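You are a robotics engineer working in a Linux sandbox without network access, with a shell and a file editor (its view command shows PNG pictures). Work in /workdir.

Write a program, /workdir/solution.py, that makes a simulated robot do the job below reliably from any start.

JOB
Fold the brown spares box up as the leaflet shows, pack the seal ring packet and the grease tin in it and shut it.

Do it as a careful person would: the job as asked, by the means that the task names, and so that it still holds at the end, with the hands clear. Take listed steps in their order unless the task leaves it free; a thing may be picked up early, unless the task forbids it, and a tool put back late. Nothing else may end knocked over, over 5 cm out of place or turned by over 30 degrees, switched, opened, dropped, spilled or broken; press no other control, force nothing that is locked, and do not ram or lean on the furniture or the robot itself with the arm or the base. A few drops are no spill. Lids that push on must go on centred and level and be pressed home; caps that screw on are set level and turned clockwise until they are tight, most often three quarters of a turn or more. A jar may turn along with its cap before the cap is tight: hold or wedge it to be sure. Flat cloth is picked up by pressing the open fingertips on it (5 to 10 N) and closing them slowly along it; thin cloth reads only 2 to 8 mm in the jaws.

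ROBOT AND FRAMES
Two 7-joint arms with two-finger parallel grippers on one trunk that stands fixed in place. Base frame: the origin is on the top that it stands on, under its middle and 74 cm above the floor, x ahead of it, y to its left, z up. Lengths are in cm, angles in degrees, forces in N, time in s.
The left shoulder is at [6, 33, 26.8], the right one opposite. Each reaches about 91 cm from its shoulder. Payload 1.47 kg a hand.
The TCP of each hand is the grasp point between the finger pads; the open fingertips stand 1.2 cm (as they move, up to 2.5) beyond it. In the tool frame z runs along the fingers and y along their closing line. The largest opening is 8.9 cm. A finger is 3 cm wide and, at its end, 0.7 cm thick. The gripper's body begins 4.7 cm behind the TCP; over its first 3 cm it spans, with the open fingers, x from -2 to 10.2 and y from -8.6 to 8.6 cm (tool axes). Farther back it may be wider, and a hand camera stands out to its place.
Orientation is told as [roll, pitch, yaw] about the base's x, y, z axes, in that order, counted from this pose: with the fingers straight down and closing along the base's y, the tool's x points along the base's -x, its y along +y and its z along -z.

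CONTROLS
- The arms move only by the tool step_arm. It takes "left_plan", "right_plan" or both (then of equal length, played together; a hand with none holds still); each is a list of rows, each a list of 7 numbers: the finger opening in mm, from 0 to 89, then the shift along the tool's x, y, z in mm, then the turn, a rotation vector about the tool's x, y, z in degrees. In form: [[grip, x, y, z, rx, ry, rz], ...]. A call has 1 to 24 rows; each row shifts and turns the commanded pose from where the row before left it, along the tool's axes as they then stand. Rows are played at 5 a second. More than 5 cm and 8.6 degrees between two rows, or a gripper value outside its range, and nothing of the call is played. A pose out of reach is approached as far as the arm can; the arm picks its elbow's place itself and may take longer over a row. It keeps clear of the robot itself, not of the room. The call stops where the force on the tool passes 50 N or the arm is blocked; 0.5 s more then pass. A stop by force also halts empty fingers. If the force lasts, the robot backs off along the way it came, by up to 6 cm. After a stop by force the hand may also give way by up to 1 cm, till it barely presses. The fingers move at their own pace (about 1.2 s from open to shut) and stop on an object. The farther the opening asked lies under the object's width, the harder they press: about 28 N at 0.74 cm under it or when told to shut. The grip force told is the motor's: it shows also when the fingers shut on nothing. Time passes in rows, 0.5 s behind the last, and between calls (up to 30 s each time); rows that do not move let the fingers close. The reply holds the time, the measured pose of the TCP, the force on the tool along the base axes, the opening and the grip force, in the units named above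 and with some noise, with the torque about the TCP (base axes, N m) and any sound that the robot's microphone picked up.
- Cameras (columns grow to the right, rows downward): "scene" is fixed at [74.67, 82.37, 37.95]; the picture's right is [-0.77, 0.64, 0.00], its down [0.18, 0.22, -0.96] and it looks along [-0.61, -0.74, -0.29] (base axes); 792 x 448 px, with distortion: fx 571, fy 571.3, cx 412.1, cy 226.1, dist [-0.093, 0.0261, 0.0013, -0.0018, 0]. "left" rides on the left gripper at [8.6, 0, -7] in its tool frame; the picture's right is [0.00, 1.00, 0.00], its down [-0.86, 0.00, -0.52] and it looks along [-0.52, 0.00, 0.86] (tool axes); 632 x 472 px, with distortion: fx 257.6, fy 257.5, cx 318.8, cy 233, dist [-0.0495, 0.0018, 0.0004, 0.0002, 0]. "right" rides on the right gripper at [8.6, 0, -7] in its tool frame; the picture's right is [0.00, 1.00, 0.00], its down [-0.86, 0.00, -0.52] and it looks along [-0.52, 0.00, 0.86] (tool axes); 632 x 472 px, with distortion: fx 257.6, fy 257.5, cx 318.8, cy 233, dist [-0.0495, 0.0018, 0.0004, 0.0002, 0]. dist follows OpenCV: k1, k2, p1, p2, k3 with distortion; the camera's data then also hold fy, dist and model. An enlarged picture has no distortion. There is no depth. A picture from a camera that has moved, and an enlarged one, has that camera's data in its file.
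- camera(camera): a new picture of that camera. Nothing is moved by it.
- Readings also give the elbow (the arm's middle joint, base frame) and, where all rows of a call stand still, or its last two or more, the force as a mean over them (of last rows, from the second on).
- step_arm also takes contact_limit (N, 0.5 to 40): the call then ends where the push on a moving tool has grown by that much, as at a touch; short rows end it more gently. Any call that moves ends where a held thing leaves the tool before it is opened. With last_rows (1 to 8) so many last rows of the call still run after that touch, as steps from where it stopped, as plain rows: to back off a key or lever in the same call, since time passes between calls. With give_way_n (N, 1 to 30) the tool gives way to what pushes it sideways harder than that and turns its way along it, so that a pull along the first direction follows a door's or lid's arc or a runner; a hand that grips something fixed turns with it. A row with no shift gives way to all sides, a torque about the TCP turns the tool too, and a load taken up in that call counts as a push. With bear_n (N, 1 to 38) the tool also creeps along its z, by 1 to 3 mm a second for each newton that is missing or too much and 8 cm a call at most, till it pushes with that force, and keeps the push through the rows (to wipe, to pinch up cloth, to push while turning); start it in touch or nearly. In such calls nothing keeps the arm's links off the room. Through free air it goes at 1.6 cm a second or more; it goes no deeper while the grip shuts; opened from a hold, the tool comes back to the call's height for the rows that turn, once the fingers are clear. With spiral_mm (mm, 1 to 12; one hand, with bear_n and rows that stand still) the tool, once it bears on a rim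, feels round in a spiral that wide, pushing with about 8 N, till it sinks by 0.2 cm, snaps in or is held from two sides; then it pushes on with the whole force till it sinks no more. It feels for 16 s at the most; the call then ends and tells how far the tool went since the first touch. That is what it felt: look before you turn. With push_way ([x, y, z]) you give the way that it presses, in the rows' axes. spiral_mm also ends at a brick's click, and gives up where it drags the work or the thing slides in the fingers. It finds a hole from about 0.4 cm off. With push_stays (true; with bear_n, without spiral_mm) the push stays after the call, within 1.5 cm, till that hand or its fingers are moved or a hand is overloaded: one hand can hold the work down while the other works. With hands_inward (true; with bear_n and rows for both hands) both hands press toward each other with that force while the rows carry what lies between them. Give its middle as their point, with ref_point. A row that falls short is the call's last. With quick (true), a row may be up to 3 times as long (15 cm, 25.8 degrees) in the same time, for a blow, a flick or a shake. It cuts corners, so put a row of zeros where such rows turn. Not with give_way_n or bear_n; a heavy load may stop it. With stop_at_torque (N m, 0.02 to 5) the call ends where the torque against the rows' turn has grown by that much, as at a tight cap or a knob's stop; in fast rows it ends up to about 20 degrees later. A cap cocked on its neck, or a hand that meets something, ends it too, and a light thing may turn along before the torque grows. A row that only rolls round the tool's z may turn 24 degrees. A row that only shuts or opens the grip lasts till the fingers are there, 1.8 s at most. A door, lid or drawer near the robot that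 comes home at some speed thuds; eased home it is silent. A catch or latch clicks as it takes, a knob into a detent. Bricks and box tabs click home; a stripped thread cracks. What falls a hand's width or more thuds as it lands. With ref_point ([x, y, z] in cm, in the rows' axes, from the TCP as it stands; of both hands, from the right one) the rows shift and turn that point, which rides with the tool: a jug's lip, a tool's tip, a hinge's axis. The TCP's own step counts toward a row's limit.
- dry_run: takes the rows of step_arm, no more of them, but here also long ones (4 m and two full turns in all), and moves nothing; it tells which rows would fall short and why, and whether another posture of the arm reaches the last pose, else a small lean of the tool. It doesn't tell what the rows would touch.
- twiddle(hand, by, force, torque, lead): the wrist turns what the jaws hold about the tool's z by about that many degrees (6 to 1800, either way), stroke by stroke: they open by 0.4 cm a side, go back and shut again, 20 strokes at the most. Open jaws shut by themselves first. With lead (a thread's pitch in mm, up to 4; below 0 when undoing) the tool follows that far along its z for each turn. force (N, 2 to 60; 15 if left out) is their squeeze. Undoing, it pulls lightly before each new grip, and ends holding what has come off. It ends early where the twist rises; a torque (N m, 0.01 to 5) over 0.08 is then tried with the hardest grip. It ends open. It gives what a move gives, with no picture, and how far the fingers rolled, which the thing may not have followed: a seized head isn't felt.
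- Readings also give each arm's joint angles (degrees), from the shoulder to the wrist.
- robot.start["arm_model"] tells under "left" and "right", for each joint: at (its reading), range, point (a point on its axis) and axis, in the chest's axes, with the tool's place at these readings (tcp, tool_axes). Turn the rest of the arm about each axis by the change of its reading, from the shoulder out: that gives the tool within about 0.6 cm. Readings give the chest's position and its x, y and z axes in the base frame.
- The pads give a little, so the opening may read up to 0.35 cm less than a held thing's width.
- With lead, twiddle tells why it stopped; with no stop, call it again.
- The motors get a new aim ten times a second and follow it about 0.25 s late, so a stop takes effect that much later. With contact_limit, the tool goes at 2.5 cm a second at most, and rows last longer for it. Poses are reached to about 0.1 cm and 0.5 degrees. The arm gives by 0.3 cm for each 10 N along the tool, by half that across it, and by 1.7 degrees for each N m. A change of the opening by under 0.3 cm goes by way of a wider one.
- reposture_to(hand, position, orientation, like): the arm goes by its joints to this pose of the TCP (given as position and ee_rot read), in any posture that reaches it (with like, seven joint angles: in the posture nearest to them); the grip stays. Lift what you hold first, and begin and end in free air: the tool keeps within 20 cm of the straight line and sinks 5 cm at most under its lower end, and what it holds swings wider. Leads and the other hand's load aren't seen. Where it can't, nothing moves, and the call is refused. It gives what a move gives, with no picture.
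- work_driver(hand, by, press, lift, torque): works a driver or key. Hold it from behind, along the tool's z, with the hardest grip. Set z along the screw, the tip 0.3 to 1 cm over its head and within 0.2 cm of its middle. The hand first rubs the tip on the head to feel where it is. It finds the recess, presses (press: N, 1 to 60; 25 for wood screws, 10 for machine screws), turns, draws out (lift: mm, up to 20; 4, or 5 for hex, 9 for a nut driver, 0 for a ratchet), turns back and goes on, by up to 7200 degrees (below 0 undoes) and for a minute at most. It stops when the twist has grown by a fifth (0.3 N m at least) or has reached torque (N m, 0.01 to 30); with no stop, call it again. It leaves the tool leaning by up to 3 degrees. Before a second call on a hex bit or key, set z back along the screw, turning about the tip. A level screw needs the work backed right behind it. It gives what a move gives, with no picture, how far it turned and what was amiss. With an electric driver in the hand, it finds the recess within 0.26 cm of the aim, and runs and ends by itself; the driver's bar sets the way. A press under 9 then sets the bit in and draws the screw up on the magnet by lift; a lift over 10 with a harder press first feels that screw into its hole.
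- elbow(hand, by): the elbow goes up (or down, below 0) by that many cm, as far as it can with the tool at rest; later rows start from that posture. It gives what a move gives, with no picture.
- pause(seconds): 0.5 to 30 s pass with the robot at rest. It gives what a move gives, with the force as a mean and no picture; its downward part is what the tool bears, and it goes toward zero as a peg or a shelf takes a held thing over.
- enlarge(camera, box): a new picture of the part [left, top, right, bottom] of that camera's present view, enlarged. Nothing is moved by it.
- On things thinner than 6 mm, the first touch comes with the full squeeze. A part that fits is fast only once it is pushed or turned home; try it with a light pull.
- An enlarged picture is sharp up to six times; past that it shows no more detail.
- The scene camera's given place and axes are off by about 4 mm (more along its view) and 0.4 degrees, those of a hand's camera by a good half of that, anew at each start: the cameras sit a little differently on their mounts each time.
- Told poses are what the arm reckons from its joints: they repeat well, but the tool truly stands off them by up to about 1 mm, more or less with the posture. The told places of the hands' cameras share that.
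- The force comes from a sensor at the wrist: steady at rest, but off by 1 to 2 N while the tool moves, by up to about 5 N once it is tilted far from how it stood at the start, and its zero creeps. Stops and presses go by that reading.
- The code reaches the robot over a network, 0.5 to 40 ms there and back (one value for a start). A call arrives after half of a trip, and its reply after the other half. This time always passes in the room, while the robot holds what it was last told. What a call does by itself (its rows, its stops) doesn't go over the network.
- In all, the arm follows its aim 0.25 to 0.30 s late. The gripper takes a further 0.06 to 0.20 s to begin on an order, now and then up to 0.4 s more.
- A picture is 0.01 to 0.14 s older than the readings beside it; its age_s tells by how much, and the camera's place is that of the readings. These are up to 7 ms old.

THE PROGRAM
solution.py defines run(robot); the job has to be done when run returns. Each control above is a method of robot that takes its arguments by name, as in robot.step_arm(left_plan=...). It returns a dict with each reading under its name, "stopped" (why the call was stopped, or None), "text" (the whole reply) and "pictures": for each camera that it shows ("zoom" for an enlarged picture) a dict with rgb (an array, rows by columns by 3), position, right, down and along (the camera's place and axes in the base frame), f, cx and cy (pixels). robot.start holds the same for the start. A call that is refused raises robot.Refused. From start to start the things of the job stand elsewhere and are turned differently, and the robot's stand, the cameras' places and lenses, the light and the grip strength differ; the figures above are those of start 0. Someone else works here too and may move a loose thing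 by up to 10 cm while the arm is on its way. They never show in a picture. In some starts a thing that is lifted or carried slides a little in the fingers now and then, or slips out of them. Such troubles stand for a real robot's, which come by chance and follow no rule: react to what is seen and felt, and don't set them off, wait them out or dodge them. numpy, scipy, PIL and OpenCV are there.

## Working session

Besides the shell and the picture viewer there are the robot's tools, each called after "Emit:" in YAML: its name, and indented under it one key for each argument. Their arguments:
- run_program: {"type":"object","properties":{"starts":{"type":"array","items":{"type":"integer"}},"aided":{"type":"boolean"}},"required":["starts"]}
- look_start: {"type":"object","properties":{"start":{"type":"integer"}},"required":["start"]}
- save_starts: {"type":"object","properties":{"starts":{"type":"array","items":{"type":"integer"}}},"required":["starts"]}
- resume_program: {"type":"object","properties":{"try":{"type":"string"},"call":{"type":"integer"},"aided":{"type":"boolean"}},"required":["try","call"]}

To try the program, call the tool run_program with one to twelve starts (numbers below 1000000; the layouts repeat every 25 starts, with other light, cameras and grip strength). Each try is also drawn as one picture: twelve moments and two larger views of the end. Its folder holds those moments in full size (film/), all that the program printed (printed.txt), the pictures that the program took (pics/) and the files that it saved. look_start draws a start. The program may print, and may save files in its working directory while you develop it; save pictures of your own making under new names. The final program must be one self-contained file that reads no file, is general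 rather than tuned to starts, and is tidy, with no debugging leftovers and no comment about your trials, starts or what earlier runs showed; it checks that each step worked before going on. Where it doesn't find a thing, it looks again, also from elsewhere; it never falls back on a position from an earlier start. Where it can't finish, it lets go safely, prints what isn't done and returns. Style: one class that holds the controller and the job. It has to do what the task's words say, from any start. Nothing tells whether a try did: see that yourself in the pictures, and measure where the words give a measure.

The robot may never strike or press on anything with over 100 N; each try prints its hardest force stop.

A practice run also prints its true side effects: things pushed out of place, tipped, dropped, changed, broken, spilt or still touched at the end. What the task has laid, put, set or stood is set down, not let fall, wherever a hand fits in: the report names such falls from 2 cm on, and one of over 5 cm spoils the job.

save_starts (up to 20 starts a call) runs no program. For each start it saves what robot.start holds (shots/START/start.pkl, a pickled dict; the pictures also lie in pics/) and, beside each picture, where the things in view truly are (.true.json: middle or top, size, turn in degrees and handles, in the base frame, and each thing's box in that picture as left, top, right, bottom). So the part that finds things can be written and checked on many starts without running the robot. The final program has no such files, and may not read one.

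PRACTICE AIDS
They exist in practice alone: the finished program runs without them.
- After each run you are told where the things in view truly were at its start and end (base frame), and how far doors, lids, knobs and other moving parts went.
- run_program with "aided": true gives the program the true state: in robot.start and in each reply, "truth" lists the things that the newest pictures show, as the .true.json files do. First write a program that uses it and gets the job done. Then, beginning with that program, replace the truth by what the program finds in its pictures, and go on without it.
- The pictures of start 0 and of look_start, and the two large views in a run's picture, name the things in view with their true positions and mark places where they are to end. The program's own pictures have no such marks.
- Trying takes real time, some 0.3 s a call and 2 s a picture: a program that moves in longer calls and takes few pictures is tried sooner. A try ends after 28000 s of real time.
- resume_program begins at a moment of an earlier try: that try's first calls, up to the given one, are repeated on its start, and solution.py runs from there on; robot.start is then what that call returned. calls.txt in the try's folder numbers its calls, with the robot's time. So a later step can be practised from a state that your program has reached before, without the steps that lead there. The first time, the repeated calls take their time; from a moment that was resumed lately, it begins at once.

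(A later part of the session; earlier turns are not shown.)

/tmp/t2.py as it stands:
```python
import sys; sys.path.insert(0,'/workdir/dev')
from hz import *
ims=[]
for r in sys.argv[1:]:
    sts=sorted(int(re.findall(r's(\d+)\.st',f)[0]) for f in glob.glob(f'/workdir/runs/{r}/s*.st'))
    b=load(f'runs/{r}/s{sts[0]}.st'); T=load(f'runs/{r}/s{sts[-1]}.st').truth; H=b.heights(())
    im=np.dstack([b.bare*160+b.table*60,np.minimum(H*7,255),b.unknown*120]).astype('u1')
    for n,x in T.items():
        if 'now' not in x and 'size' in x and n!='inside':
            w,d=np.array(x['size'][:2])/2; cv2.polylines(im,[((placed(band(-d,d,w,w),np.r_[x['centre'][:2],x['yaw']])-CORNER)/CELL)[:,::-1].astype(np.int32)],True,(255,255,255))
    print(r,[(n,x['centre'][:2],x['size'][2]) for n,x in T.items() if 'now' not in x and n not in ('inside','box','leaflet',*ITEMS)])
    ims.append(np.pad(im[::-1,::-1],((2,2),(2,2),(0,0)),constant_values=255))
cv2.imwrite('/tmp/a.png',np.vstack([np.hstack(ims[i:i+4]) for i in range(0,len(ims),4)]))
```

Emit:
run_program:
  starts: [15,9,24,20]
  aided: true

```text
start 15: the program ran to its end; ended at 26 s after 16 calls; force stops 0; side effects: none; picture: runs/067_start15/film.png
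truly, at the start (base frame, cm): brown spares box middle [11.2, -15.7, 0.2], turned 2.0 degrees; seal ring packet middle [18.9, -43.7, 0.9], turned 54.0 degrees; brown spares box inside top [11.2, -15.5, 0.3], turned 2.0 degrees; grease tin middle [7.6, -53.0, 0.9], turned 102.0 degrees; brown spares box right back ear middle [22.5, -3.0, 0.2], turned to 0.0 degrees (shut 90.0, open 0.0); brown spares box right lid wing middle [21.0, 9.2, 0.2], turned to 0.0 degrees (shut 90.0, open 0.0); brown spares box right side middle [23.0, -15.2, 0.2], turned to 0.0 degrees (shut 90.0, open 0.0); brown spares box right front ear middle [23.5, -27.5, 0.2], turned to -0.0 degrees (shut 90.0, open 0.0); brown spares box back wall middle [10.7, -3.4, 0.2], turned to -0.0 degrees (shut 90.0, open 0.0); marker pen middle [-25.0, -64.0, 0.9], turned 110.0 degrees; brown spares box lid middle [10.2, 8.4, 0.2], turned to 0.0 degrees (shut 90.0, open 0.0)
truly, at the end (base frame, cm): brown spares box middle [11.2, -15.7, 0.2], turned 2.0 degrees; seal ring packet middle [18.9, -43.7, 0.9], turned 54.0 degrees; brown spares box inside top [11.2, -15.5, 0.3], turned 2.0 degrees; grease tin middle [7.6, -53.0, 0.9], turned 102.0 degrees; brown spares box right side middle [23.0, -15.2, 0.2], turned to 0.0 degrees (shut 90.0, open 0.0); brown spares box front wall middle [11.7, -28.0, 0.2], turned to -0.0 degrees (shut 90.0, open 0.0); brown spares box right front ear middle [23.5, -27.5, 0.2], turned to -0.0 degrees (shut 90.0, open 0.0); brown spares box right lid wing middle [21.0, 9.2, 0.2], turned to 0.0 degrees (shut 90.0, open 0.0); brown spares box wall top middle [11.8, -31.0, 0.2], turned to -0.0 degrees (shut 90.0, open 0.0); brown spares box lid flap middle [9.8, 19.8, 0.2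], turned to 0.0 degrees (shut 90.0, open 0.0); brown spares box inner wall middle [11.9, -33.9, 0.2], turned to -0.0 degrees (shut 90.0, open 0.0); brown spares box lid middle [10.2, 8.4, 0.2], turned to 0.0 degrees (shut 90.0, open 0.0); brown spares box right back ear middle [22.5, -3.0, 0.2], turned to 0.0 degrees (shut 90.0, open 0.0); brown spares box back wall middle [10.7, -3.4, 0.2], turned to -0.0 degrees (shut 90.0, open 0.0); brown spares box left side middle [-0.6, -16.2, 0.2], turned to 0.0 degrees (shut 90.0, open 0.0); brown spares box left front ear middle [-0.1, -28.4, 0.2], turned to -0.0 degrees (shut 90.0, open 0.0)
truly, parts that move: brown spares box right back ear turns from 90 (shut) to 0 (open) degrees: 0 at the start, 0 to 0 on the way, 0 at the end; brown spares box right lid wing turns from 90 (shut) to 0 (open) degrees: 0 at the start, 0 to 0 on the way, 0 at the end; brown spares box right side turns from 90 (shut) to 0 (open) degrees: 0 at the start, 0 to 0 on the way, 0 at the end; brown spares box right front ear turns from 90 (shut) to 0 (open) degrees: -0 at the start, -0 to -0 on the way, -0 at the end; brown spares box back wall turns from 90 (shut) to 0 (open) degrees: -0 at the start, -0 to -0 on the way, -0 at the end; brown spares box lid turns from 90 (shut) to 0 (open) degrees: 0 at the start, 0 to 0 on the way, 0 at the end; brown spares box lid flap turns from 90 (shut) to 0 (open) degrees: 0 at the start, 0 to 0 on the way, 0 at the end; brown spares box front wall turns from 90 (shut) to 0 (open) degrees: -0 at the start, -0 to -0 on the way, -0 at the end

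start 9: the program ran to its end; ended at 21 s after 16 calls; force stops 0; side effects: none; picture: runs/067_start9/film.png
truly, at the start (base frame, cm): brown spares box middle [21.0, -11.8, 0.2], turned -174.0 degrees; seal ring packet middle [3.9, 12.1, 0.9], turned 53.0 degrees; brown spares box inside top [21.0, -11.9, 0.3], turned -174.0 degrees; grease tin middle [15.0, 18.3, 0.9], turned -152.0 degrees; leaflet middle [47.5, -8.3, 13.3], turned -89.0 degrees; brown spares box left side middle [32.8, -10.6, 0.2], turned to 0.0 degrees (shut 90.0, open 0.0); brown spares box left front ear middle [31.5, 1.6, 0.2], turned to -0.0 degrees (shut 90.0, open 0.0); brown spares box left back ear middle [34.0, -22.8, 0.2], turned to 0.0 degrees (shut 90.0, open 0.0); marker pen middle [45.0, 34.0, 0.9], turned -70.0 degrees; brown spares box front wall middle [19.8, 0.5, 0.2], turned to -0.0 degrees (shut 90.0, open 0.0); brown spares box back wall middle [22.3, -24.0, 0.2], turned to -0.0 degrees (shut 90.0, open 0.0); brown spares box left lid wing middle [34.3, -35.0, 0.2], turned to 0.0 degrees (shut 90.0, open 0.0); brown spares box wall top middle [19.5, 3.5, 0.2], turned to -0.0 degrees (shut 90.0, open 0.0); brown spares box inner wall middle [19.2, 6.4, 0.2], turned to -0.0 degrees (shut 90.0, open 0.0); brown spares box lid middle [23.5, -35.8, 0.2], turned to 0.0 degrees (shut 90.0, open 0.0)
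truly, at the end (base frame, cm): brown spares box middle [21.0, -11.8, 0.2], turned -174.0 degrees; seal ring packet middle [3.9, 12.1, 0.9], turned 53.0 degrees; brown spares box inside top [21.0, -11.9, 0.3], turned -174.0 degrees; grease tin middle [15.0, 18.3, 0.9], turned -152.0 degrees; brown spares box back wall middle [22.3, -24.0, 0.2], turned to -0.0 degrees (shut 90.0, open 0.0); brown spares box right back ear middle [10.5, -25.2, 0.2], turned to 0.0 degrees (shut 90.0, open 0.0); brown spares box right side middle [9.3, -13.0, 0.2], turned to 0.0 degrees (shut 90.0, open 0.0); brown spares box inner wall middle [19.2, 6.4, 0.2], turned to -0.0 degrees (shut 90.0, open 0.0); brown spares box wall top middle [19.5, 3.5, 0.2], turned to -0.0 degrees (shut 90.0, open 0.0); brown spares box lid middle [23.5, -35.8, 0.2], turned to 0.0 degrees (shut 90.0, open 0.0); brown spares box left back ear middle [34.0, -22.8, 0.2], turned to 0.0 degrees (shut 90.0, open 0.0); brown spares box right lid wing middle [12.8, -37.2, 0.2], turned to 0.0 degrees (shut 90.0, open 0.0); brown spares box left side middle [32.8, -10.6, 0.2], turned to 0.0 degrees (shut 90.0, open 0.0); brown spares box front wall middle [19.8, 0.5, 0.2], turned to -0.0 degrees (shut 90.0, open 0.0); brown spares box left front ear middle [31.5, 1.6, 0.2], turned to -0.0 degrees (shut 90.0, open 0.0); brown spares box right front ear middle [8.0, -0.8, 0.2], turned to -0.0 degrees (shut 90.0, open 0.0)
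truly, parts that move: brown spares box left side turns from 90 (shut) to 0 (open) degrees: 0 at the start, 0 to 0 on the way, 0 at the end; brown spares box left front ear turns from 90 (shut) to 0 (open) degrees: -0 at the start, -0 to -0 on the way, -0 at the end; brown spares box left back ear turns from 90 (shut) to 0 (open) degrees: 0 at the start, 0 to 0 on the way, 0 at the end; brown spares box front wall turns from 90 (shut) to 0 (open) degrees: -0 at the start, -0 to -0 on the way, -0 at the end; brown spares box back wall turns from 90 (shut) to 0 (open) degrees: -0 at the start, -0 to -0 on the way, -0 at the end; brown spares box left lid wing turns from 90 (shut) to 0 (open) degrees: 0 at the start, 0 to 0 on the way, 0 at the end; brown spares box wall top turns from 90 (shut) to 0 (open) degrees: -0 at the start, -0 to -0 on the way, -0 at the end; brown spares box inner wall turns from 90 (shut) to 0 (open) degrees: -0 at the start, -0 to -0 on the way, -0 at the end

start 24: the program ran to its end; ended at 30 s after 19 calls; force stops 0; side effects: none; picture: runs/067_start24/film.png
truly, at the start (base frame, cm): brown spares box middle [7.6, 16.8, 0.2], turned -180.0 degrees; seal ring packet middle [-0.6, 46.9, 0.9], turned -115.0 degrees; grease tin middle [22.7, 45.8, 0.9], turned -28.0 degrees; leaflet middle [36.7, 5.4, 13.3], turned -90.0 degrees; brown spares box left back ear middle [19.4, 4.5, 0.2], turned to 0.0 degrees (shut 90.0, open 0.0); brown spares box left side middle [19.4, 16.8, 0.2], turned to 0.0 degrees (shut 90.0, open 0.0); brown spares box left lid wing middle [18.4, -7.7, 0.2], turned to 0.0 degrees (shut 90.0, open 0.0); brown spares box left front ear middle [19.4, 29.0, 0.2], turned to -0.0 degrees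 (shut 90.0, open 0.0)
truly, at the end (base frame, cm): brown spares box middle [7.6, 16.8, 0.2], turned -180.0 degrees; seal ring packet middle [-0.6, 46.9, 0.9], turned -115.0 degrees; brown spares box inside top [7.6, 16.6, 0.3], turned -180.0 degrees; grease tin middle [22.7, 45.8, 0.9], turned -28.0 degrees; leaflet middle [36.7, 5.4, 13.3], turned -90.0 degrees; brown spares box left side middle [19.4, 16.8, 0.2], turned to 0.0 degrees (shut 90.0, open 0.0); brown spares box lid flap middle [7.6, -18.7, 0.2], turned to 0.0 degrees (shut 90.0, open 0.0); brown spares box left front ear middle [19.4, 29.0, 0.2], turned to -0.0 degrees (shut 90.0, open 0.0); brown spares box left lid wing middle [18.4, -7.7, 0.2], turned to 0.0 degrees (shut 90.0, open 0.0); brown spares box left back ear middle [19.4, 4.5, 0.2], turned to 0.0 degrees (shut 90.0, open 0.0); brown spares box lid middle [7.6, -7.4, 0.2], turned to 0.0 degrees (shut 90.0, open 0.0); brown spares box front wall middle [7.6, 29.1, 0.2], turned to -0.0 degrees (shut 90.0, open 0.0); brown spares box wall top middle [7.6, 32.1, 0.2], turned to -0.0 degrees (shut 90.0, open 0.0); brown spares box inner wall middle [7.6, 35.0, 0.2], turned to -0.0 degrees (shut 90.0, open 0.0); brown spares box back wall middle [7.6, 4.4, 0.2], turned to -0.0 degrees (shut 90.0, open 0.0); ring binder middle [42.0, -49.0, 15.9], turned -90.0 degrees
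truly, parts that move: brown spares box left back ear turns from 90 (shut) to 0 (open) degrees: 0 at the start, 0 to 0 on the way, 0 at the end; brown spares box left side turns from 90 (shut) to 0 (open) degrees: 0 at the start, 0 to 0 on the way, 0 at the end; brown spares box left lid wing turns from 90 (shut) to 0 (open) degrees: 0 at the start, 0 to 0 on the way, 0 at the end; brown spares box left front ear turns from 90 (shut) to 0 (open) degrees: -0 at the start, -0 to -0 on the way, -0 at the end; brown spares box front wall turns from 90 (shut) to 0 (open) degrees: -0 at the start, -0 to -0 on the way, -0 at the end; brown spares box lid flap turns from 90 (shut) to 0 (open) degrees: 0 at the start, 0 to 0 on the way, 0 at the end; brown spares box lid turns from 90 (shut) to 0 (open) degrees: 0 at the start, 0 to 0 on the way, 0 at the end; brown spares box wall top turns from 90 (shut) to 0 (open) degrees: -0 at the start, -0 to -0 on the way, -0 at the end

start 20: the program ran to its end; ended at 25 s after 16 calls; force stops 0; side effects: none; picture: runs/067_start20/film.png
truly, at the start (base frame, cm): brown spares box middle [19.4, -10.0, 0.2], turned -2.0 degrees; seal ring packet middle [18.4, -51.5, 0.9], turned 145.0 degrees; brown spares box inside top [19.4, -9.9, 0.3], turned -2.0 degrees; grease tin middle [25.7, -36.9, 0.9], turned 155.0 degrees; brown spares box right back ear middle [31.7, 1.8, 0.2], turned to 0.0 degrees (shut 90.0, open 0.0); brown spares box right side middle [31.2, -10.5, 0.2], turned to 0.0 degrees (shut 90.0, open 0.0); brown spares box right lid wing middle [31.1, 14.0, 0.2], turned to 0.0 degrees (shut 90.0, open 0.0); brown spares box back wall middle [19.9, 2.3, 0.2], turned to -0.0 degrees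 (shut 90.0, open 0.0); brown spares box right front ear middle [30.8, -22.7, 0.2], turned to -0.0 degrees (shut 90.0, open 0.0); marker pen middle [-15.0, -54.0, 0.9], turned 110.0 degrees; parts bin middle [-19.0, -91.0, 6.3], turned 90.0 degrees; brown spares box lid middle [20.3, 14.1, 0.2], turned to 0.0 degrees (shut 90.0, open 0.0)
truly, at the end (base frame, cm): brown spares box middle [19.4, -10.0, 0.2], turned -2.0 degrees; seal ring packet middle [18.4, -51.5, 0.9], turned 145.0 degrees; brown spares box inside top [19.4, -9.9, 0.3], turned -2.0 degrees; grease tin middle [25.7, -36.9, 0.9], turned 155.0 degrees; brown spares box front wall middle [19.0, -22.4, 0.2], turned to -0.0 degrees (shut 90.0, open 0.0); brown spares box lid flap middle [20.7, 25.4, 0.2], turned to 0.0 degrees (shut 90.0, open 0.0); brown spares box wall top middle [18.9, -25.3, 0.2], turned to -0.0 degrees (shut 90.0, open 0.0); brown spares box lid middle [20.3, 14.1, 0.2], turned to 0.0 degrees (shut 90.0, open 0.0); brown spares box inner wall middle [18.8, -28.3, 0.2], turned to -0.0 degrees (shut 90.0, open 0.0); brown spares box left front ear middle [7.2, -21.8, 0.2], turned to -0.0 degrees (shut 90.0, open 0.0); brown spares box right lid wing middle [31.1, 14.0, 0.2], turned to 0.0 degrees (shut 90.0, open 0.0); brown spares box left lid wing middle [9.5, 14.8, 0.2], turned to 0.0 degrees (shut 90.0, open 0.0); brown spares box right front ear middle [30.8, -22.7, 0.2], turned to -0.0 degrees (shut 90.0, open 0.0); brown spares box left side middle [7.6, -9.6, 0.2], turned to 0.0 degrees (shut 90.0, open 0.0); brown spares box right side middle [31.2, -10.5, 0.2], turned to 0.0 degrees (shut 90.0, open 0.0); brown spares box back wall middle [19.9, 2.3, 0.2], turned to -0.0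 degrees (shut 90.0, open 0.0)
truly, parts that move: brown spares box right back ear turns from 90 (shut) to 0 (open) degrees: 0 at the start, 0 to 0 on the way, 0 at the end; brown spares box right side turns from 90 (shut) to 0 (open) degrees: 0 at the start, 0 to 0 on the way, 0 at the end; brown spares box right lid wing turns from 90 (shut) to 0 (open) degrees: 0 at the start, 0 to 0 on the way, 0 at the end; brown spares box back wall turns from 90 (shut) to 0 (open) degrees: -0 at the start, -0 to -0 on the way, -0 at the end; brown spares box right front ear turns from 90 (shut) to 0 (open) degrees: -0 at the start, -0 to -0 on the way, -0 at the end; brown spares box lid turns from 90 (shut) to 0 (open) degrees: 0 at the start, 0 to 0 on the way, 0 at the end; brown spares box lid flap turns from 90 (shut) to 0 (open) degrees: 0 at the start, 0 to 0 on the way, 0 at the end; brown spares box left lid wing turns from 90 (shut) to 0 (open) degrees: 0 at the start, 0 to 0 on the way, 0 at the end
```

```bash
cd /workdir; python3 /tmp/t2.py 067_start{15,9,24,20}; head -qn1 runs/067_start*/log.txt | cut -c1-150
```

```text
067_start15 []
067_start9 [('marker pen', [45.0, 34.0], 1.8)]
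067_start24 [('ring binder', [42.0, -49.0], 31.8)]
067_start20 []
table [-40. -77.] [27.  53.5] leaflet [-17.  -21.5  88. ] [array([ 19.2, -43.8,  54. ]), array([  7.7, -53. ,   5.5])]
table [-33.5 -67.5] [37. 63.] leaflet [-11.5  -9.   92. ] [array([ 18.6, -51.4, 146.5]), None]
table [-12. -58.] [57.5 71.5] leaflet [ 27.    5.5 270. ] [None, None]
table [ -7. -80.] [59. 47.] leaflet [ 38.  -9. 272.] [array([ 3.8, 11.9, 52. ]), array([14.8, 18.2, 12. ])]
```

View /tmp/a.png

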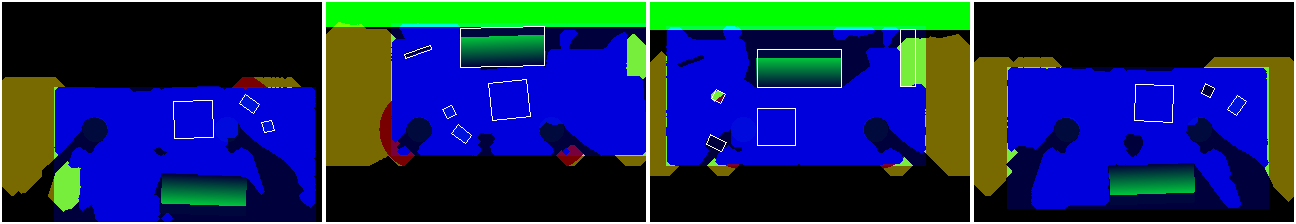

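```bash
cd /workdir && wc -l src/* && cat src/e_vis*
```

```text
  297 src/a_geo.py
   91 src/b_arm.py
  151 src/c_mov.py
  181 src/d_plan.py
  169 src/e_vis.py
  270 src/f_fold.py
  207 src/g_pack.py
   99 src/h_job.py
 1465 total
    # ---- Seeing ----

    def picture(self, hand):
        """A hand camera's view: per pixel, the evidence for card, table and each item, and none where the robot is."""
        shot = self.robot.camera(camera=hand)['pictures'][hand]
        view = SimpleNamespace(position=np.array(shot['position']), mount=self.mount[hand],
                               axes=np.array([shot['right'], shot['down'], shot['along']]),
                               focus=np.array([shot['f'], shot.get('fy', shot['f'])]),
                               centre=np.array([shot['cx'], shot['cy']]), seen=np.ones(shot['rgb'].shape[:2], bool))
        log = np.log(cv2.GaussianBlur(shot['rgb'].astype('f'), (0, 0), .8) + 4)
        log -= self.white.setdefault(hand, white_of(log))
        lens = np.r_[np.c_[np.diag(view.focus), view.centre], [Z]]
        red, green, blue = cv2.split(cv2.undistort(log, lens, np.array(shot.get('dist', np.zeros(5)), float)))
        warmth, greenness, window = red - blue, green - (red + blue) / 2, np.ones((7, 7))
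        warm, cold = np.minimum(cv2.dilate(warmth, window), .48), cv2.erode(warmth, window)
        card = np.clip((warmth - np.minimum((warm + cold) / 2, .31)) / np.maximum((warm - cold) / 2, .08), -1, 1)
        card[(warm < .34) | (green < -1.6) | (abs(greenness - .07) > .13)] = -1
        table = (abs(warmth + .39) < .2) & (abs(greenness) < .075) & (green > -1.6)
        tin = (greenness > .11) & (warmth < .15) & (green > -1.6)
        coloured = table | tin | (card > 0) | (warm > .34) & (cold < -.2)
        view.seen[405:] = False
        view.seen = view.seen & (silhouette(view, self.robot_discs(view)) == 0) | coloured
        evidence = {'card': card, 'table': table * 2. - 1, 'grease tin': tin * 2. - 1,
                    'seal ring packet': np.where(coloured, -1, green > -.6)}
        view.evidence = {kind: (values * view.seen).astype('f') for kind, values in evidence.items()}
        return self.without_leaflet(view)

    def robot_discs(self, view):
        """The outlines of the robot's balls and feet as a camera sees them."""
        discs = [slab(ring(FLANGE + .5, 16) + self.arm[hand].foot, 1.5) for hand in HANDS]
        for *centre, radius in np.concatenate([POLE_BALLS] + [self.body(hand, radii=RADII) for hand in HANDS]):
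            ray, radius = centre - view.position, radius + .7
            if length(ray) > radius + 1 and ray @ view.axes[2] > .25 * length(ray):
                across = np.linalg.svd(ray[None])[2][1:]
                discs.append(centre + ring(radius / np.sqrt(1 - (radius / length(ray)) ** 2), 12) @ across)
        return discs

    def without_leaflet(self, view):
        """The view without the misleading evidence of the leaflet's paper and drawings."""
        if self.leaflet is not None:
            board = silhouette(view, [at_height(placed(LEAFLET, self.leaflet), LEAFLET[:, 1] * LEAFLET_SLOPE)]) > 0
            patches, _ = ndimage.label(view.evidence['card'] > 0)
            view.evidence['card'][board & ~np.isin(patches, patches[~board])] = -1
            view.evidence['seal ring packet'][board] = view.evidence['table'][board] = 0
        return view

    def look(self, yaws=(0, 180), places=(-7, 22), height=29, pitch=15):
        """Brings both hand cameras over the box, or over places along it, and returns their views."""
        out = max(0, 21 - self.place[0])
        self.engage([[Way(yaw, [tool(np.array([out + u - 6.5 * cos(yaw), v, height]), yaw, (-pitch * cos(yaw), 0), 89)])
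                      for u in offsets for yaw in yaws] for v, offsets in zip(places, ((-2, 3, 8), (3, 8)))])
        return [self.picture(hand) for hand in HANDS]

    def box_solids(self, place, angles):
        frames, (axes, origin) = panel_frames(angles), self.frame(place)
        return [(slab(panel.outline, CARD) @ frames[name][0].T + frames[name][1]) @ axes.T + origin
                for name, panel in PANELS.items()]

    def fit_box(self, views, creases):
        """The box's place, its lean and the angles of the named creases that fit the views best.

        What the views don't show stays as it is expected."""
        creases = dict.fromkeys(SEESAW * ('back wall' in self.creased) + creases)
        start = np.r_[self.place, [self.angle[name] for name in creases]]
        steps, least = np.r_[1, 1, 2, np.full(len(creases), 8)], [-60 * name.endswith(' ear') for name in creases]

        def state(values):
            return values[:3], {**self.angle, **dict(zip(creases, np.clip(values[3:], least, 130)))}

        def score(values):
            return support(views, 'card', self.box_solids(*state(values))) - 15 * abs((values - start) / steps).sum()

        values = np.r_[climb(lambda first: score(np.r_[first, start[3:]]), start[:3], steps[:3], 1), start[3:]]
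        span = min(2, len(creases))
        for k in range(len(creases) - span + 1):
            values = max([values] + [np.r_[values[:3 + k], angles, values[3 + k + span:]] for angles in
                                     product(*(range(low, 105, 15) for low in least[k:k + span]))], key=score)
        return state(climb(score, values, steps, 4))

    def agreement(self, views):
        """The share of the box's expected outline that is seen as card, less the share that is seen as something else."""
        solids = self.box_solids(self.place, self.angle)
        inside = np.concatenate([view.evidence['card'][silhouette(view, solids) > 0] for view in views])
        return inside.sum() / (abs(inside).sum() + 300)

    def survey(self):
        """Finds the blank, the table and the leaflet; the blank seen from two sides shows how the cameras sit."""
        for height in (34, 42):
            views = self.look((180,), (-20, 20), height, 35) + self.look((0,), (-20, 20), height)
            outlines = [panel.outline for panel in PANELS.values()]
            share, place = best_match(from_above(views, 'card', CARD), outlines, [], range(-90, 270, 5))
            if share > .6:
                break
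        else:
            raise RuntimeError('no flat box blank is in sight')

        def score(values):
            self.mount['left'][:], self.mount['right'][:] = values[3:6], values[6:]
            solids = self.box_solids(values[:3], self.angle)
            return support(views, 'card', solids) - 100 * (values[3:] ** 2).sum()

        values = climb(score, np.r_[place, np.zeros(6)], np.r_[.4, .4, 1, np.full(6, .2)], 3)
        score(values)
        self.place, self.mirror = values[:3], np.sign(cos(values[2]))
        blank = covered(self.box_solids(self.place, self.angle))
        bare = from_above(views, 'table', 0)
        table = ndimage.binary_opening(bare > 0, iterations=3)
        patches, _ = ndimage.label(table | ndimage.binary_dilation(blank, iterations=4))
        top = GRID[table & (patches == patches[cells(self.place)])]
        self.table = ((GRID >= top.min(0)) & (GRID <= top.max(0))).all(-1)
        paper = np.where(ndimage.binary_dilation(blank), -1, -bare) * self.table
        share, place = best_match(paper, [band(0, 3, 21, 21)], [band(-2, 3, 26, 26)], range(0, 360, 2))
        self.leaflet = place if share > .25 else None
        self.find_items([self.without_leaflet(view) for view in views])
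        items = covered([placed(ITEMS[name] * 1.6, place) for name, place in self.items.items() if place is not None])
        things, _ = ndimage.label(~(table | ndimage.binary_dilation(blank, iterations=3) | items))
        self.bare = (things == 0) | (np.bincount(things.ravel())[things] < 20)
        beside = self.table.any(1, keepdims=True) & (abs(GRID[..., 1]) > 40)
        bulky = ndimage.binary_opening(~self.bare & (from_above(views, 'table', 0) < 0), iterations=5) & beside
        self.unknown = ndimage.binary_dilation(bulky, iterations=10, mask=~self.bare)

    def inspect(self, creases):
        """Measures where the box and the items are, how the box leans and how far the named creases are folded."""
        for height in (29, 40, 34):
            self.retreat()
            with suppress(RuntimeError, self.robot.Refused):
                views = self.look(height=height)
                self.place, self.angle = self.fit_box(views, creases)
                if self.agreement(views) > .75:
                    return self.find_items(views)
        raise RuntimeError('the box is not in sight')

    def find_item(self, views, name):
        """The item's place in these views, or None."""
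        outline = ITEMS[name]
        turns = range(0, 180, 10) if len(outline) == 4 else [0]
        evidence = from_above(views, name, ITEM_HEIGHT) * self.table
        share, place = best_match(evidence, [outline], [outline * 1.4], turns)
        if share < .6:
            return None
        return climb(lambda at: support(views, name, [slab(placed(outline, at), ITEM_HEIGHT)]), place, (.4, .4, 4), 3)

    def find_items(self, views):
        """Notes where the items are seen. One that may be hidden keeps its place, unless bare table is seen there."""
        for view, name in product(views, ITEMS):
            hidden = silhouette(view, self.box_solids(self.place, self.angle)[1:]) > 0
            view.evidence[name][hidden & (view.evidence[name] < 0)] = 0
        for name, before in self.items.items():
            place = self.find_item(views, name)
            if place is not None:
                self.items[name] = place
                self.packed.discard(name)
                if self.locked and abs(self.in_box_frame(place)[:2]).max() < 7:
                    self.packed.add(name)
            elif before is not None and name not in self.packed:
                if from_above(views, 'table', 0)[covered([placed(ITEMS[name], before)])].mean() > .4:
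                    self.items[name] = None

    def undisturbed(self, step):
        """Whether a glance shows the box, and the item to be taken, where they were; if not, they are found anew."""
        views, before = [self.picture(hand) for hand in HANDS], self.items.get(step.item)
        if (abs(self.fit_box(views, ())[0] - self.place) > (1.5, 1.5, 5)).any():
            self.inspect(step.creases)
            return False
        if not step.item:
            return True
        self.find_items(views)
        return not step.done() and self.items[step.item] is not None and length((self.items[step.item] - before)[:2]) < .7
```

```bash
cd /workdir && cat src/a_geo* src/h_job*
```

```text
"""Folds the spares box from its flat blank, packs the packet and the tin in it and shuts it.

Lengths are in cm, angles in degrees, forces in N and finger openings in mm. All handwork is written in the box frame:
its origin is the middle of the box's base, u runs across it away from the robot and v toward the lid.
"""
import re
from collections import Counter, namedtuple
from contextlib import suppress
from functools import partial
from itertools import chain, product
from types import SimpleNamespace

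import cv2
import numpy as np
from scipy import ndimage
from scipy.spatial import KDTree
from scipy.spatial.transform import Rotation

Pose = namedtuple('Pose', 'p R g')                          # TCP, tool axes, finger opening
Panel = namedtuple('Panel', 'parent out hinge outline')     # the crease lies `hinge` from the origin along `out`
Way = namedtuple('Way', 'style path key', defaults=[None])  # one way to play a role; only equal keys go together
Part = namedtuple('Part', 'hand style path key posture room cost balls')  # a way as one arm would go it
Step = namedtuple('Step', 'label done action creases item', defaults=[(), None])

HANDS = ('left', 'right')
OTHER = {'left': 'right', 'right': 'left'}
X, Y, Z = np.eye(3)
DOWN = np.diag([-1., 1., -1.])

# Balls that cover the right arm at zero readings, from its foot: (link, x, y, z, radius). The left is its mirror image.
LINK_BALLS = np.array([
    (0, 0, 0, 5, 5), (0, 0, 0, 10, 4.8), (0, 0, 0, 15, 4.8), (0, 0, 0, 21, 4.8), (0, 0, 0, 26.8, 6.8), (0, 0, 5, 26.8, 5),
    (1, 0, 10.5, 26.8, 5.3), (1, 0, 10.5, 33, 4.8), (1, 0, 10, 39, 5), (1, 0, 5, 39, 4.5), (1, 0, 0, 39.5, 5),
    (1, 0, 0, 46, 4.5), (2, 0, 0, 51, 6.5), (2, 5.25, 0, 56, 7), (2, 5.25, -4.5, 56, 6.6), (3, 5.25, -9, 56, 7),
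    (3, 1.5, -9, 60.5, 6.6), (3, -2.5, -8.5, 65, 6.8), (3, -2.5, -4, 65, 6.3), (3, -2.5, 0, 66, 6.6),
    (3, -2.5, 0, 72, 6.2), (4, -2.5, -1, 77, 4), (4, -2.5, -6, 83, 3.3), (4, -2.5, -6, 90.4, 4),
    (5, -2.5, 2, 90.4, 4.5), (5, -6, 3, 90.4, 4.2), (5, -10.1, 0, 89, 4.8), (5, -10.1, 0, 95, 4.3),
    (5, -10.1, 0, 100, 4.3)])
# Balls that cover a hand, in its tool frame: (x, y, z, radius, share of the opening that adds to y).
HAND_BALLS = np.array([
    (0, 2.2, -10, 3.6, 0), (0, -2.2, -10, 3.6, 0), (-3.8, 0, -10, 2.8, 0), (9.2, 0, -8, 2.9, 0), (6.5, 0, -12, 2, 0),
    (0, 3.3, -5.5, 2, .4), (0, -3.3, -5.5, 2, -.4), (0, .3, -2, 1.5, .5), (0, -.3, -2, 1.5, -.5),
    (0, 0, .3, 1.2, .5), (0, 0, .3, 1.2, -.5)])
LINKS, RADII = LINK_BALLS[:, 0].astype(int), np.r_[LINK_BALLS[:, 4], HAND_BALLS[:, 3]]
BERTHS = RADII + np.pad((3.6, 3.3, 3, 2.2), (0, len(RADII) - 4))  # the arms give their columns a wide berth
COLUMN, MOVING, UPPER_ARM, WRIST, HAND = slice(5), slice(5, None), slice(12), slice(22, 29), slice(29, None)
# The pole between the arms: (x, y, z, radius).
POLE_BALLS = np.array([(0, 0, 2, 4.9), (5.3, 0, 10, 3), (1.5, 0, 9, 3.5), (-3, 0, 10, 3), (-7, 0, 10, 3.5)]
                      + [(.2 - .268 * z, 0, 11.4 + z, 2.4) for z in range(3, 75, 3)])
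FLANGE, POLE_FOOT, ROOM_BEHIND, ELBOW_RESERVE = 6.3, 3.6, 27, np.array([0, 0, 0, 8, 0, 0, 0])
AMPLE, ENOUGH = 3., 1.                  # room around a working arm
TRAVEL_ROOM = 6, 3, 3, 3, 2, 2, .5       # room around a travelling arm, in the order of clearance()

# Maps of the table: cell size, the place of the first cell, and the place of every cell.
CELL, CORNER = .5, np.array([-40., -80.])
GRID = CORNER + CELL * np.stack(np.mgrid[:220, :320], -1)
LEVELS = np.arange(48, dtype='f')


def band(v0, v1, half0, half1):
    return np.array([(-half0, v0), (half0, v0), (half1, v1), (-half1, v1)], float)


def ring(radius, count):
    angles = np.linspace(0, 2 * np.pi, count, endpoint=False)
    return radius * np.c_[np.cos(angles), np.sin(angles)]


def blank_panels():
    """The panels of the flat blank, each after its parent. The base and the back wall seesaw on the table."""
    ear = np.array([(9.43, 9.3), (14.2, 9.3), (14.2, 13.35), (13.2, 15.3), (9.43, 15.3)])
    wall = np.array([(9.15, -9.4), (14.36, -9.4), (14.36, 9.4), (9.15, 9.4)])
    wing = np.array([(8.65, 15.65), (10.65, 16.5), (11.85, 18), (13.1, 20.9), (13.1, 30.8), (8.65, 32.55)])
    panels = {'base': Panel(None, -Y, -9.65, band(-9.65, 9.65, 9.15, 9.15)),
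              'front wall': Panel('base', -Y, 9.65, band(-9.65, -14.95, 9.28, 9.28)),
              'wall top': Panel('front wall', -Y, 14.95, band(-14.95, -15.65, 9.28, 8.85)),
              'inner wall': Panel('wall top', -Y, 15.65, band(-15.65, -20.8, 8.85, 8.53)),
              'back wall': Panel(None, Y, 9.65, band(9.65, 15, 9.1, 9.1)),
              'lid': Panel('back wall', Y, 15, band(15, 33.3, 8.68, 8.68)),
              'flap': Panel('lid', Y, 33.3, band(33.3, 37.7, 8.1, 6.95))}
    for side, s in (('far', 1), ('near', -1)):
        panels[f'{side} side'] = Panel('base', s * X, 9.15, wall * (s, 1))
        panels[f'{side} front ear'] = Panel(f'{side} side', -Y, 9.3, ear * (s, -1))
        panels[f'{side} back ear'] = Panel(f'{side} side', Y, 9.3, ear * (s, 1))
        panels[f'{side} wing'] = Panel('lid', s * X, 8.65, wing * (s, 1))
    return panels


def points_on(outline):
    """The corners of an outline and points 1 cm apart within it."""
    low, high = outline.min(0), outline.max(0)
    inner = [p for p in product(*map(np.arange, low + .1, high)) if cv2.pointPolygonTest(outline.astype('f'), p, 0) > 0]
    return np.r_[outline, inner]


PANELS = blank_panels()
WIDTH = {name: (panel.outline @ panel.out[:2]).max() - panel.hinge for name, panel in PANELS.items()}
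SAMPLES = {name: points_on(panel.outline) for name, panel in PANELS.items()}
SIDES, WINGS = ('far side', 'near side'), ('far wing', 'near wing')
FRONT_EARS, BACK_EARS = ('near front ear', 'far front ear'), ('far back ear', 'near back ear')
FRONT, SEESAW = ('front wall', 'wall top', 'inner wall'), ('base', 'back wall')
BACK_CREASE = np.array([0, 9.65, .15])
CARD, RIM = .3, 5.5
SET_SHARE = .58  # of a bend, this much stays when the card springs back
ITEMS = {'seal ring packet': band(-2.6, 2.6, 4.25, 4.25), 'grease tin': ring(2.55, 16)}
ITEM_HEIGHT, ITEM_WIDTH = 1.8, 51
LEAFLET, LEAFLET_FOOT, LEAFLET_SLOPE = band(0, 14.5, 21, 21), band(0, 19.5, 21, 21), 1.88


def cos(degrees):
    return np.cos(np.radians(degrees))


def sin(degrees):
    return np.sin(np.radians(degrees))


def heading(vector):
    return np.degrees(np.arctan2(vector[1], vector[0]))


def length(vectors):
    return np.linalg.norm(vectors, axis=-1)


def turn(axis, degrees):
    return cv2.Rodrigues(np.radians(degrees) * np.asarray(axis, float))[0]


def at_height(points, z):
    return np.concatenate([points, np.broadcast_to(z, points.shape[:-1])[..., None]], -1)


def slab(outline, height):
    return np.r_[at_height(outline, 0), at_height(outline, height)]


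def placed(points, place):
    """Plane points as they lie at a place (x, y, turn), or at each of many places."""
    x, y, angle = np.asarray(place, float).T[..., None]
    u, v = points.T[:2]
    return np.stack([x + u * cos(angle) - v * sin(angle), y + u * sin(angle) + v * cos(angle)], -1)


def panel_frames(angles):
    """For each panel, the turn and shift from the flat blank to the folded box."""
    frames = {None: (np.eye(3), np.zeros(3))}
    for name, panel in PANELS.items():
        (R, t), crease = frames[panel.parent], panel.out * panel.hinge + Z * CARD / 2
        fold = turn((panel.out[1], -panel.out[0], 0), angles[name])
        frames[name] = R @ fold, t + R @ (crease - fold @ crease)
    return frames


def tip_length(opening):
    """How far the fingertips stand beyond the TCP."""
    return np.sqrt(30.25 - (opening / 20 - .8935) ** 2) - 3.004


def tool(tips, yaw, lean=(0, 0), opening=0, leading=0 * X):
    """The pose with the fingertips at `tips`, the camera toward `yaw` and the wrist leaning toward +u and +v.

    With `leading`, `tips` is the narrow side of the fingertips that faces that way, not their middle."""
    R = turn((-lean[1], lean[0], 0), 1) @ turn(Z, yaw + 180) @ DOWN
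    return Pose(tips - R @ (1.5 * np.sign(R[:, 0] @ leading), 0, tip_length(opening)), R, opening)


def standing(pose):
    """The pose raised so that the lowest corner of the fingertips is where their middle was."""
    return shifted(pose, Z * (1.5 * abs(pose.R[2, 0]) + .65 * abs(pose.R[2, 1])))


def shifted(pose, by):
    return pose._replace(p=pose.p + by)


def pusher(name, style, r, z, inward=0):
    """Shut fingers whose narrow side faces a panel's crease from `r` outside it; style: (place along it, yaw, lean)."""
    (along, yaw, lean), out = style, PANELS[name].out
    across = abs(np.cross(out, Z))
    tips = out * (PANELS[name].hinge + r) + across * along + Z * z
    return tool(tips, heading(out) + yaw, across * lean - out * inward, leading=-out)


def pusher_styles(name):
    places = (26, 28.5, 23.5) if name in WINGS else (0, 4, -4, 7.5, -7.5)
    return [(along, yaw, lean) for lean in (0, 15, -15) for along in places for yaw in (0, 180)]


def bending(name, style, radius, angle):
    """The poses in which a corner of the fingertips bends an upright panel on to `angle`."""
    return [pusher(name, style, radius * cos(a) - .15 * sin(a), radius * sin(a) + .15) for a in np.linspace(90, angle, 7)]


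def between(a, b, count):
    twist = Rotation.from_matrix(a.R.T @ b.R).as_rotvec(degrees=True)
    return [Pose(a.p + (b.p - a.p) * k, a.R @ turn(twist, k), b.g) for k in np.arange(1, count + 1) / count]


def rows_needed(a, b, shift, degrees):
    angle = np.degrees(np.arccos(np.clip(((a.R * b.R).sum() - 1) / 2, -1, 1)))
    return int(np.ceil(max(1, length(b.p - a.p) / shift, angle / degrees)))


def hand_balls(opening):
    return HAND_BALLS[:, :3] + np.multiply.outer(opening, HAND_BALLS[:, 4] / 10)[..., None] * Y


def gap(a, radii_a, b, radii_b):
    """The least distance between two sets of balls."""
    square = (a * a).sum(-1)[..., :, None] + (b * b).sum(-1)[..., None, :] - 2 * a @ np.swapaxes(b, -1, -2)
    return (np.sqrt(np.maximum(square, 0)) - radii_a[:, None] - radii_b).min((-1, -2))


def cells(points):
    index = np.clip(np.round((points[..., :2] - CORNER) / CELL).astype(int), 0, np.array(GRID.shape[:2]) - 1)
    return index[..., 0], index[..., 1]


def drawn(shape, outlines):
    """A mask of the convex hulls of outlines, which are given as (column, row)."""
    mask = np.zeros(shape, np.uint8)
    for outline in outlines:
        cv2.fillConvexPoly(mask, cv2.convexHull(np.round(outline * 16).astype(np.int32, order='C')), 1, shift=4)
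    return mask


def covered(outlines):
    """The map cells under outlines."""
    return drawn(GRID.shape[:2], [((outline[:, :2] - CORNER) / CELL)[:, ::-1] for outline in outlines]) > 0


def rim_of(points):
    """Of points that cover a shape, the two outermost in each strip across it."""
    strips = [points[np.floor(points[:, 1] / 2) == k, :2] for k in np.unique(np.floor(points[:, 1] / 2))]
    return np.concatenate([strip[[strip[:, 0].argmin(), strip[:, 0].argmax()]] for strip in strips])


def distance_to(occupied):
    return ndimage.distance_transform_edt(~occupied) * CELL


def white_of(log):
    """A hand camera's colour cast, from its gripper's white body and the blue table, in a picture's logarithm."""
    white = np.median(log[-6:, 250:380], axis=(0, 1))
    red, green, blue = cv2.split(log - white)
    table = (red - blue)[(abs(red - blue + .35) < .18) & (green > -1.2)]
    return white + (X - Z) * (.35 * (np.median(table) + .33) if table.size > .05 * red.size else 0)


def project(view, points):
    local = (points - view.position) @ view.axes.T - view.mount
    return local[..., :2] / np.maximum(local[..., 2:], 1) * view.focus + view.centre


def silhouette(view, solids):
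    return drawn(view.seen.shape, [project(view, solid) for solid in solids])


def from_above(views, kind, z):
    """A map of where `kind` is (above 0) and is not (below 0) seen at the height z."""
    maps = [cv2.remap(view.evidence[kind], project(view, at_height(GRID, z)).astype('f'), None, cv2.INTER_LINEAR)
            for view in views]
    return np.clip(sum(maps), -1, 1)


def support(views, kind, solids):
    """How many more pixels speak for than against `kind` being where the solids are."""
    masks = [silhouette(view, solids) for view in views]
    return sum(cv2.mean(view.evidence[kind], mask)[0] * cv2.countNonZero(mask) for view, mask in zip(views, masks))


def best_match(evidence, outlines, surround, turns):
    """The share of agreeing cells, and the place, where a map best shows the outlines with nothing in their surround."""
    half, best = int(length(np.concatenate(outlines + surround)).max() / CELL) + 1, (-1, None)
    for angle in turns:
        inner, outer = (drawn((2 * half + 1,) * 2, [placed(o, (0, 0, angle))[:, ::-1] / CELL + half for o in shapes])
                        for shapes in (outlines, outlines + surround))
        score = cv2.filter2D(evidence.astype('f'), -1, (2. * inner - outer) / outer.sum(), borderType=cv2.BORDER_CONSTANT)
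        if score.max() > best[0]:
            best = score.max(), np.r_[GRID.reshape(-1, 2)[score.argmax()], angle]
    return best


def climb(score, values, steps, halvings):
    """Raises score(values) by ever smaller steps along one value at a time."""
    best = score(values)
    for scale in .5 ** np.arange(halvings + 1):
        before = None
        while before != best:
            before = best
            for step, sign in product(np.diag(steps), (scale, -scale)):
                while (tried := score(values + step * sign)) > best:
                    best, values = tried, values + step * sign
    return values


    # ---- The job ----

    def folded(self, names, angle):
        return all(self.angle[name] > angle for name in names)

    def stands(self, name, angle):
        """Whether a panel's crease is set. A side whose ears are in can't be bent any farther."""
        return name in self.creased and self.angle[name] > angle or any(PANELS[ear].parent == name for ear in self.creased)

    def steps(self):
        """The leaflet's steps, with the packing before the last one."""
        def raising(label, names):
            return Step(f'raise the {label}', partial(self.folded, names, 33), partial(self.raise_pair, names), names)

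        def setting(name, action, angle, least, *also):
            return Step(f'fold the {name}', partial(self.stands, name, least), partial(action, name, angle), (name, *also))

        return [
            raising('sides', SIDES),
            *(setting(name, self.overfold, 150, 68) for name in SIDES),
            *(setting(name, self.fold_ear, 153, 76, PANELS[name].parent) for name in FRONT_EARS),
            *(setting(name, self.fold_ear, 165, 80, PANELS[name].parent) for name in BACK_EARS),
            Step('square the sides', lambda: self.squared, self.square_sides, SIDES),
            Step('roll the front wall over', partial(self.folded, FRONT[:1], 70), self.roll_front, FRONT + SIDES),
            Step('lock the front wall', lambda: self.locked, self.lock_front, FRONT[:1]),
            Step('fold the back wall up', lambda: 'back wall' in self.creased, self.raise_back, SEESAW),
            Step('lay the lid open', lambda: sum(map(self.angle.get, SEESAW)) < 5 or self.folded(WINGS, 33), self.lay_open,
                 SEESAW),
            raising('wings', WINGS),
            *(setting(name, self.overfold, 161, 75) for name in WINGS),
            setting('flap', self.fold_flap, 129, 45),
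            *(Step(f'pack the {name}', partial(self.packed.__contains__, name),
                   partial(self.carry, name, partial(self.free_spots, name)), item=name) for name in ITEMS),
            Step('shut the lid', lambda: self.angle['back wall'] + self.angle['lid'] > 175, self.shut,
                 ('lid', 'flap'))]

    def prepare(self, action):
        """Plans an action. Returns the room for it, the action as it waits for its parts, its roles and the parts."""
        roles = next(action)
        room, parts = self.plan(roles)
        return room, action, roles, parts

    def attempt(self, step, may_move):
        """Gets ready for a step, makes sure that nothing has been moved meanwhile, and carries it out."""
        for _ in range(5):
            if step.item:
                self.search(step.item)
            if step.done():
                return
            self.map_room([step.item])
            room, action, roles, parts = self.prepare(step.action())
            if step.item and self.cramped(step.item, room):
                drawing = self.prepare(self.draw_out(step.item))
                if drawing[0] > min(room, 0):
                    room, action, roles, parts = drawing
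            if may_move and not self.well_placed(self.place, step.creases):
                room = -9
            if may_move and room < ENOUGH and self.angle['back wall'] < 45:
                may_move, place = False, self.better_place(step, room)
                if place is not None:
                    self.move_box(place)
                    continue
            parts = self.engage(roles, parts)
            if self.undisturbed(step) and self.descend(parts, step) and self.undisturbed(step):
                with suppress(StopIteration):
                    action.send(parts)
                return
            self.retreat()
        raise RuntimeError('things are not where they were seen')

    def work(self, steps, most):
        """Attempts the first step that the pictures don't show as done, till none is left."""
        tries = Counter()
        while step := next((step for step in steps if not step.done()), None):
            if tries[step.label] == most:
                raise RuntimeError(f'could not {step.label}')
            if not tries[step.label]:
                self.tried = []
            tries[step.label] += 1
            try:
                self.attempt(step, step.creases and tries[step.label] <= 2)
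            except (RuntimeError, self.robot.Refused) as trouble:
                print(f'Trying to {step.label}: {trouble}.')
            self.inspect(step.creases)

    def run(self):
        steps = self.steps()
        try:
            self.retreat()
            self.survey()
            self.work(steps, 6)
            print('The box is folded, packed and shut.')
        except (RuntimeError, self.robot.Refused) as trouble:
            self.retreat()
            print(f'Stopped: {trouble}. Not done:', '; '.join(step.label for step in steps if not step.done()))


def run(robot):
    BoxPacker(robot).run()
```

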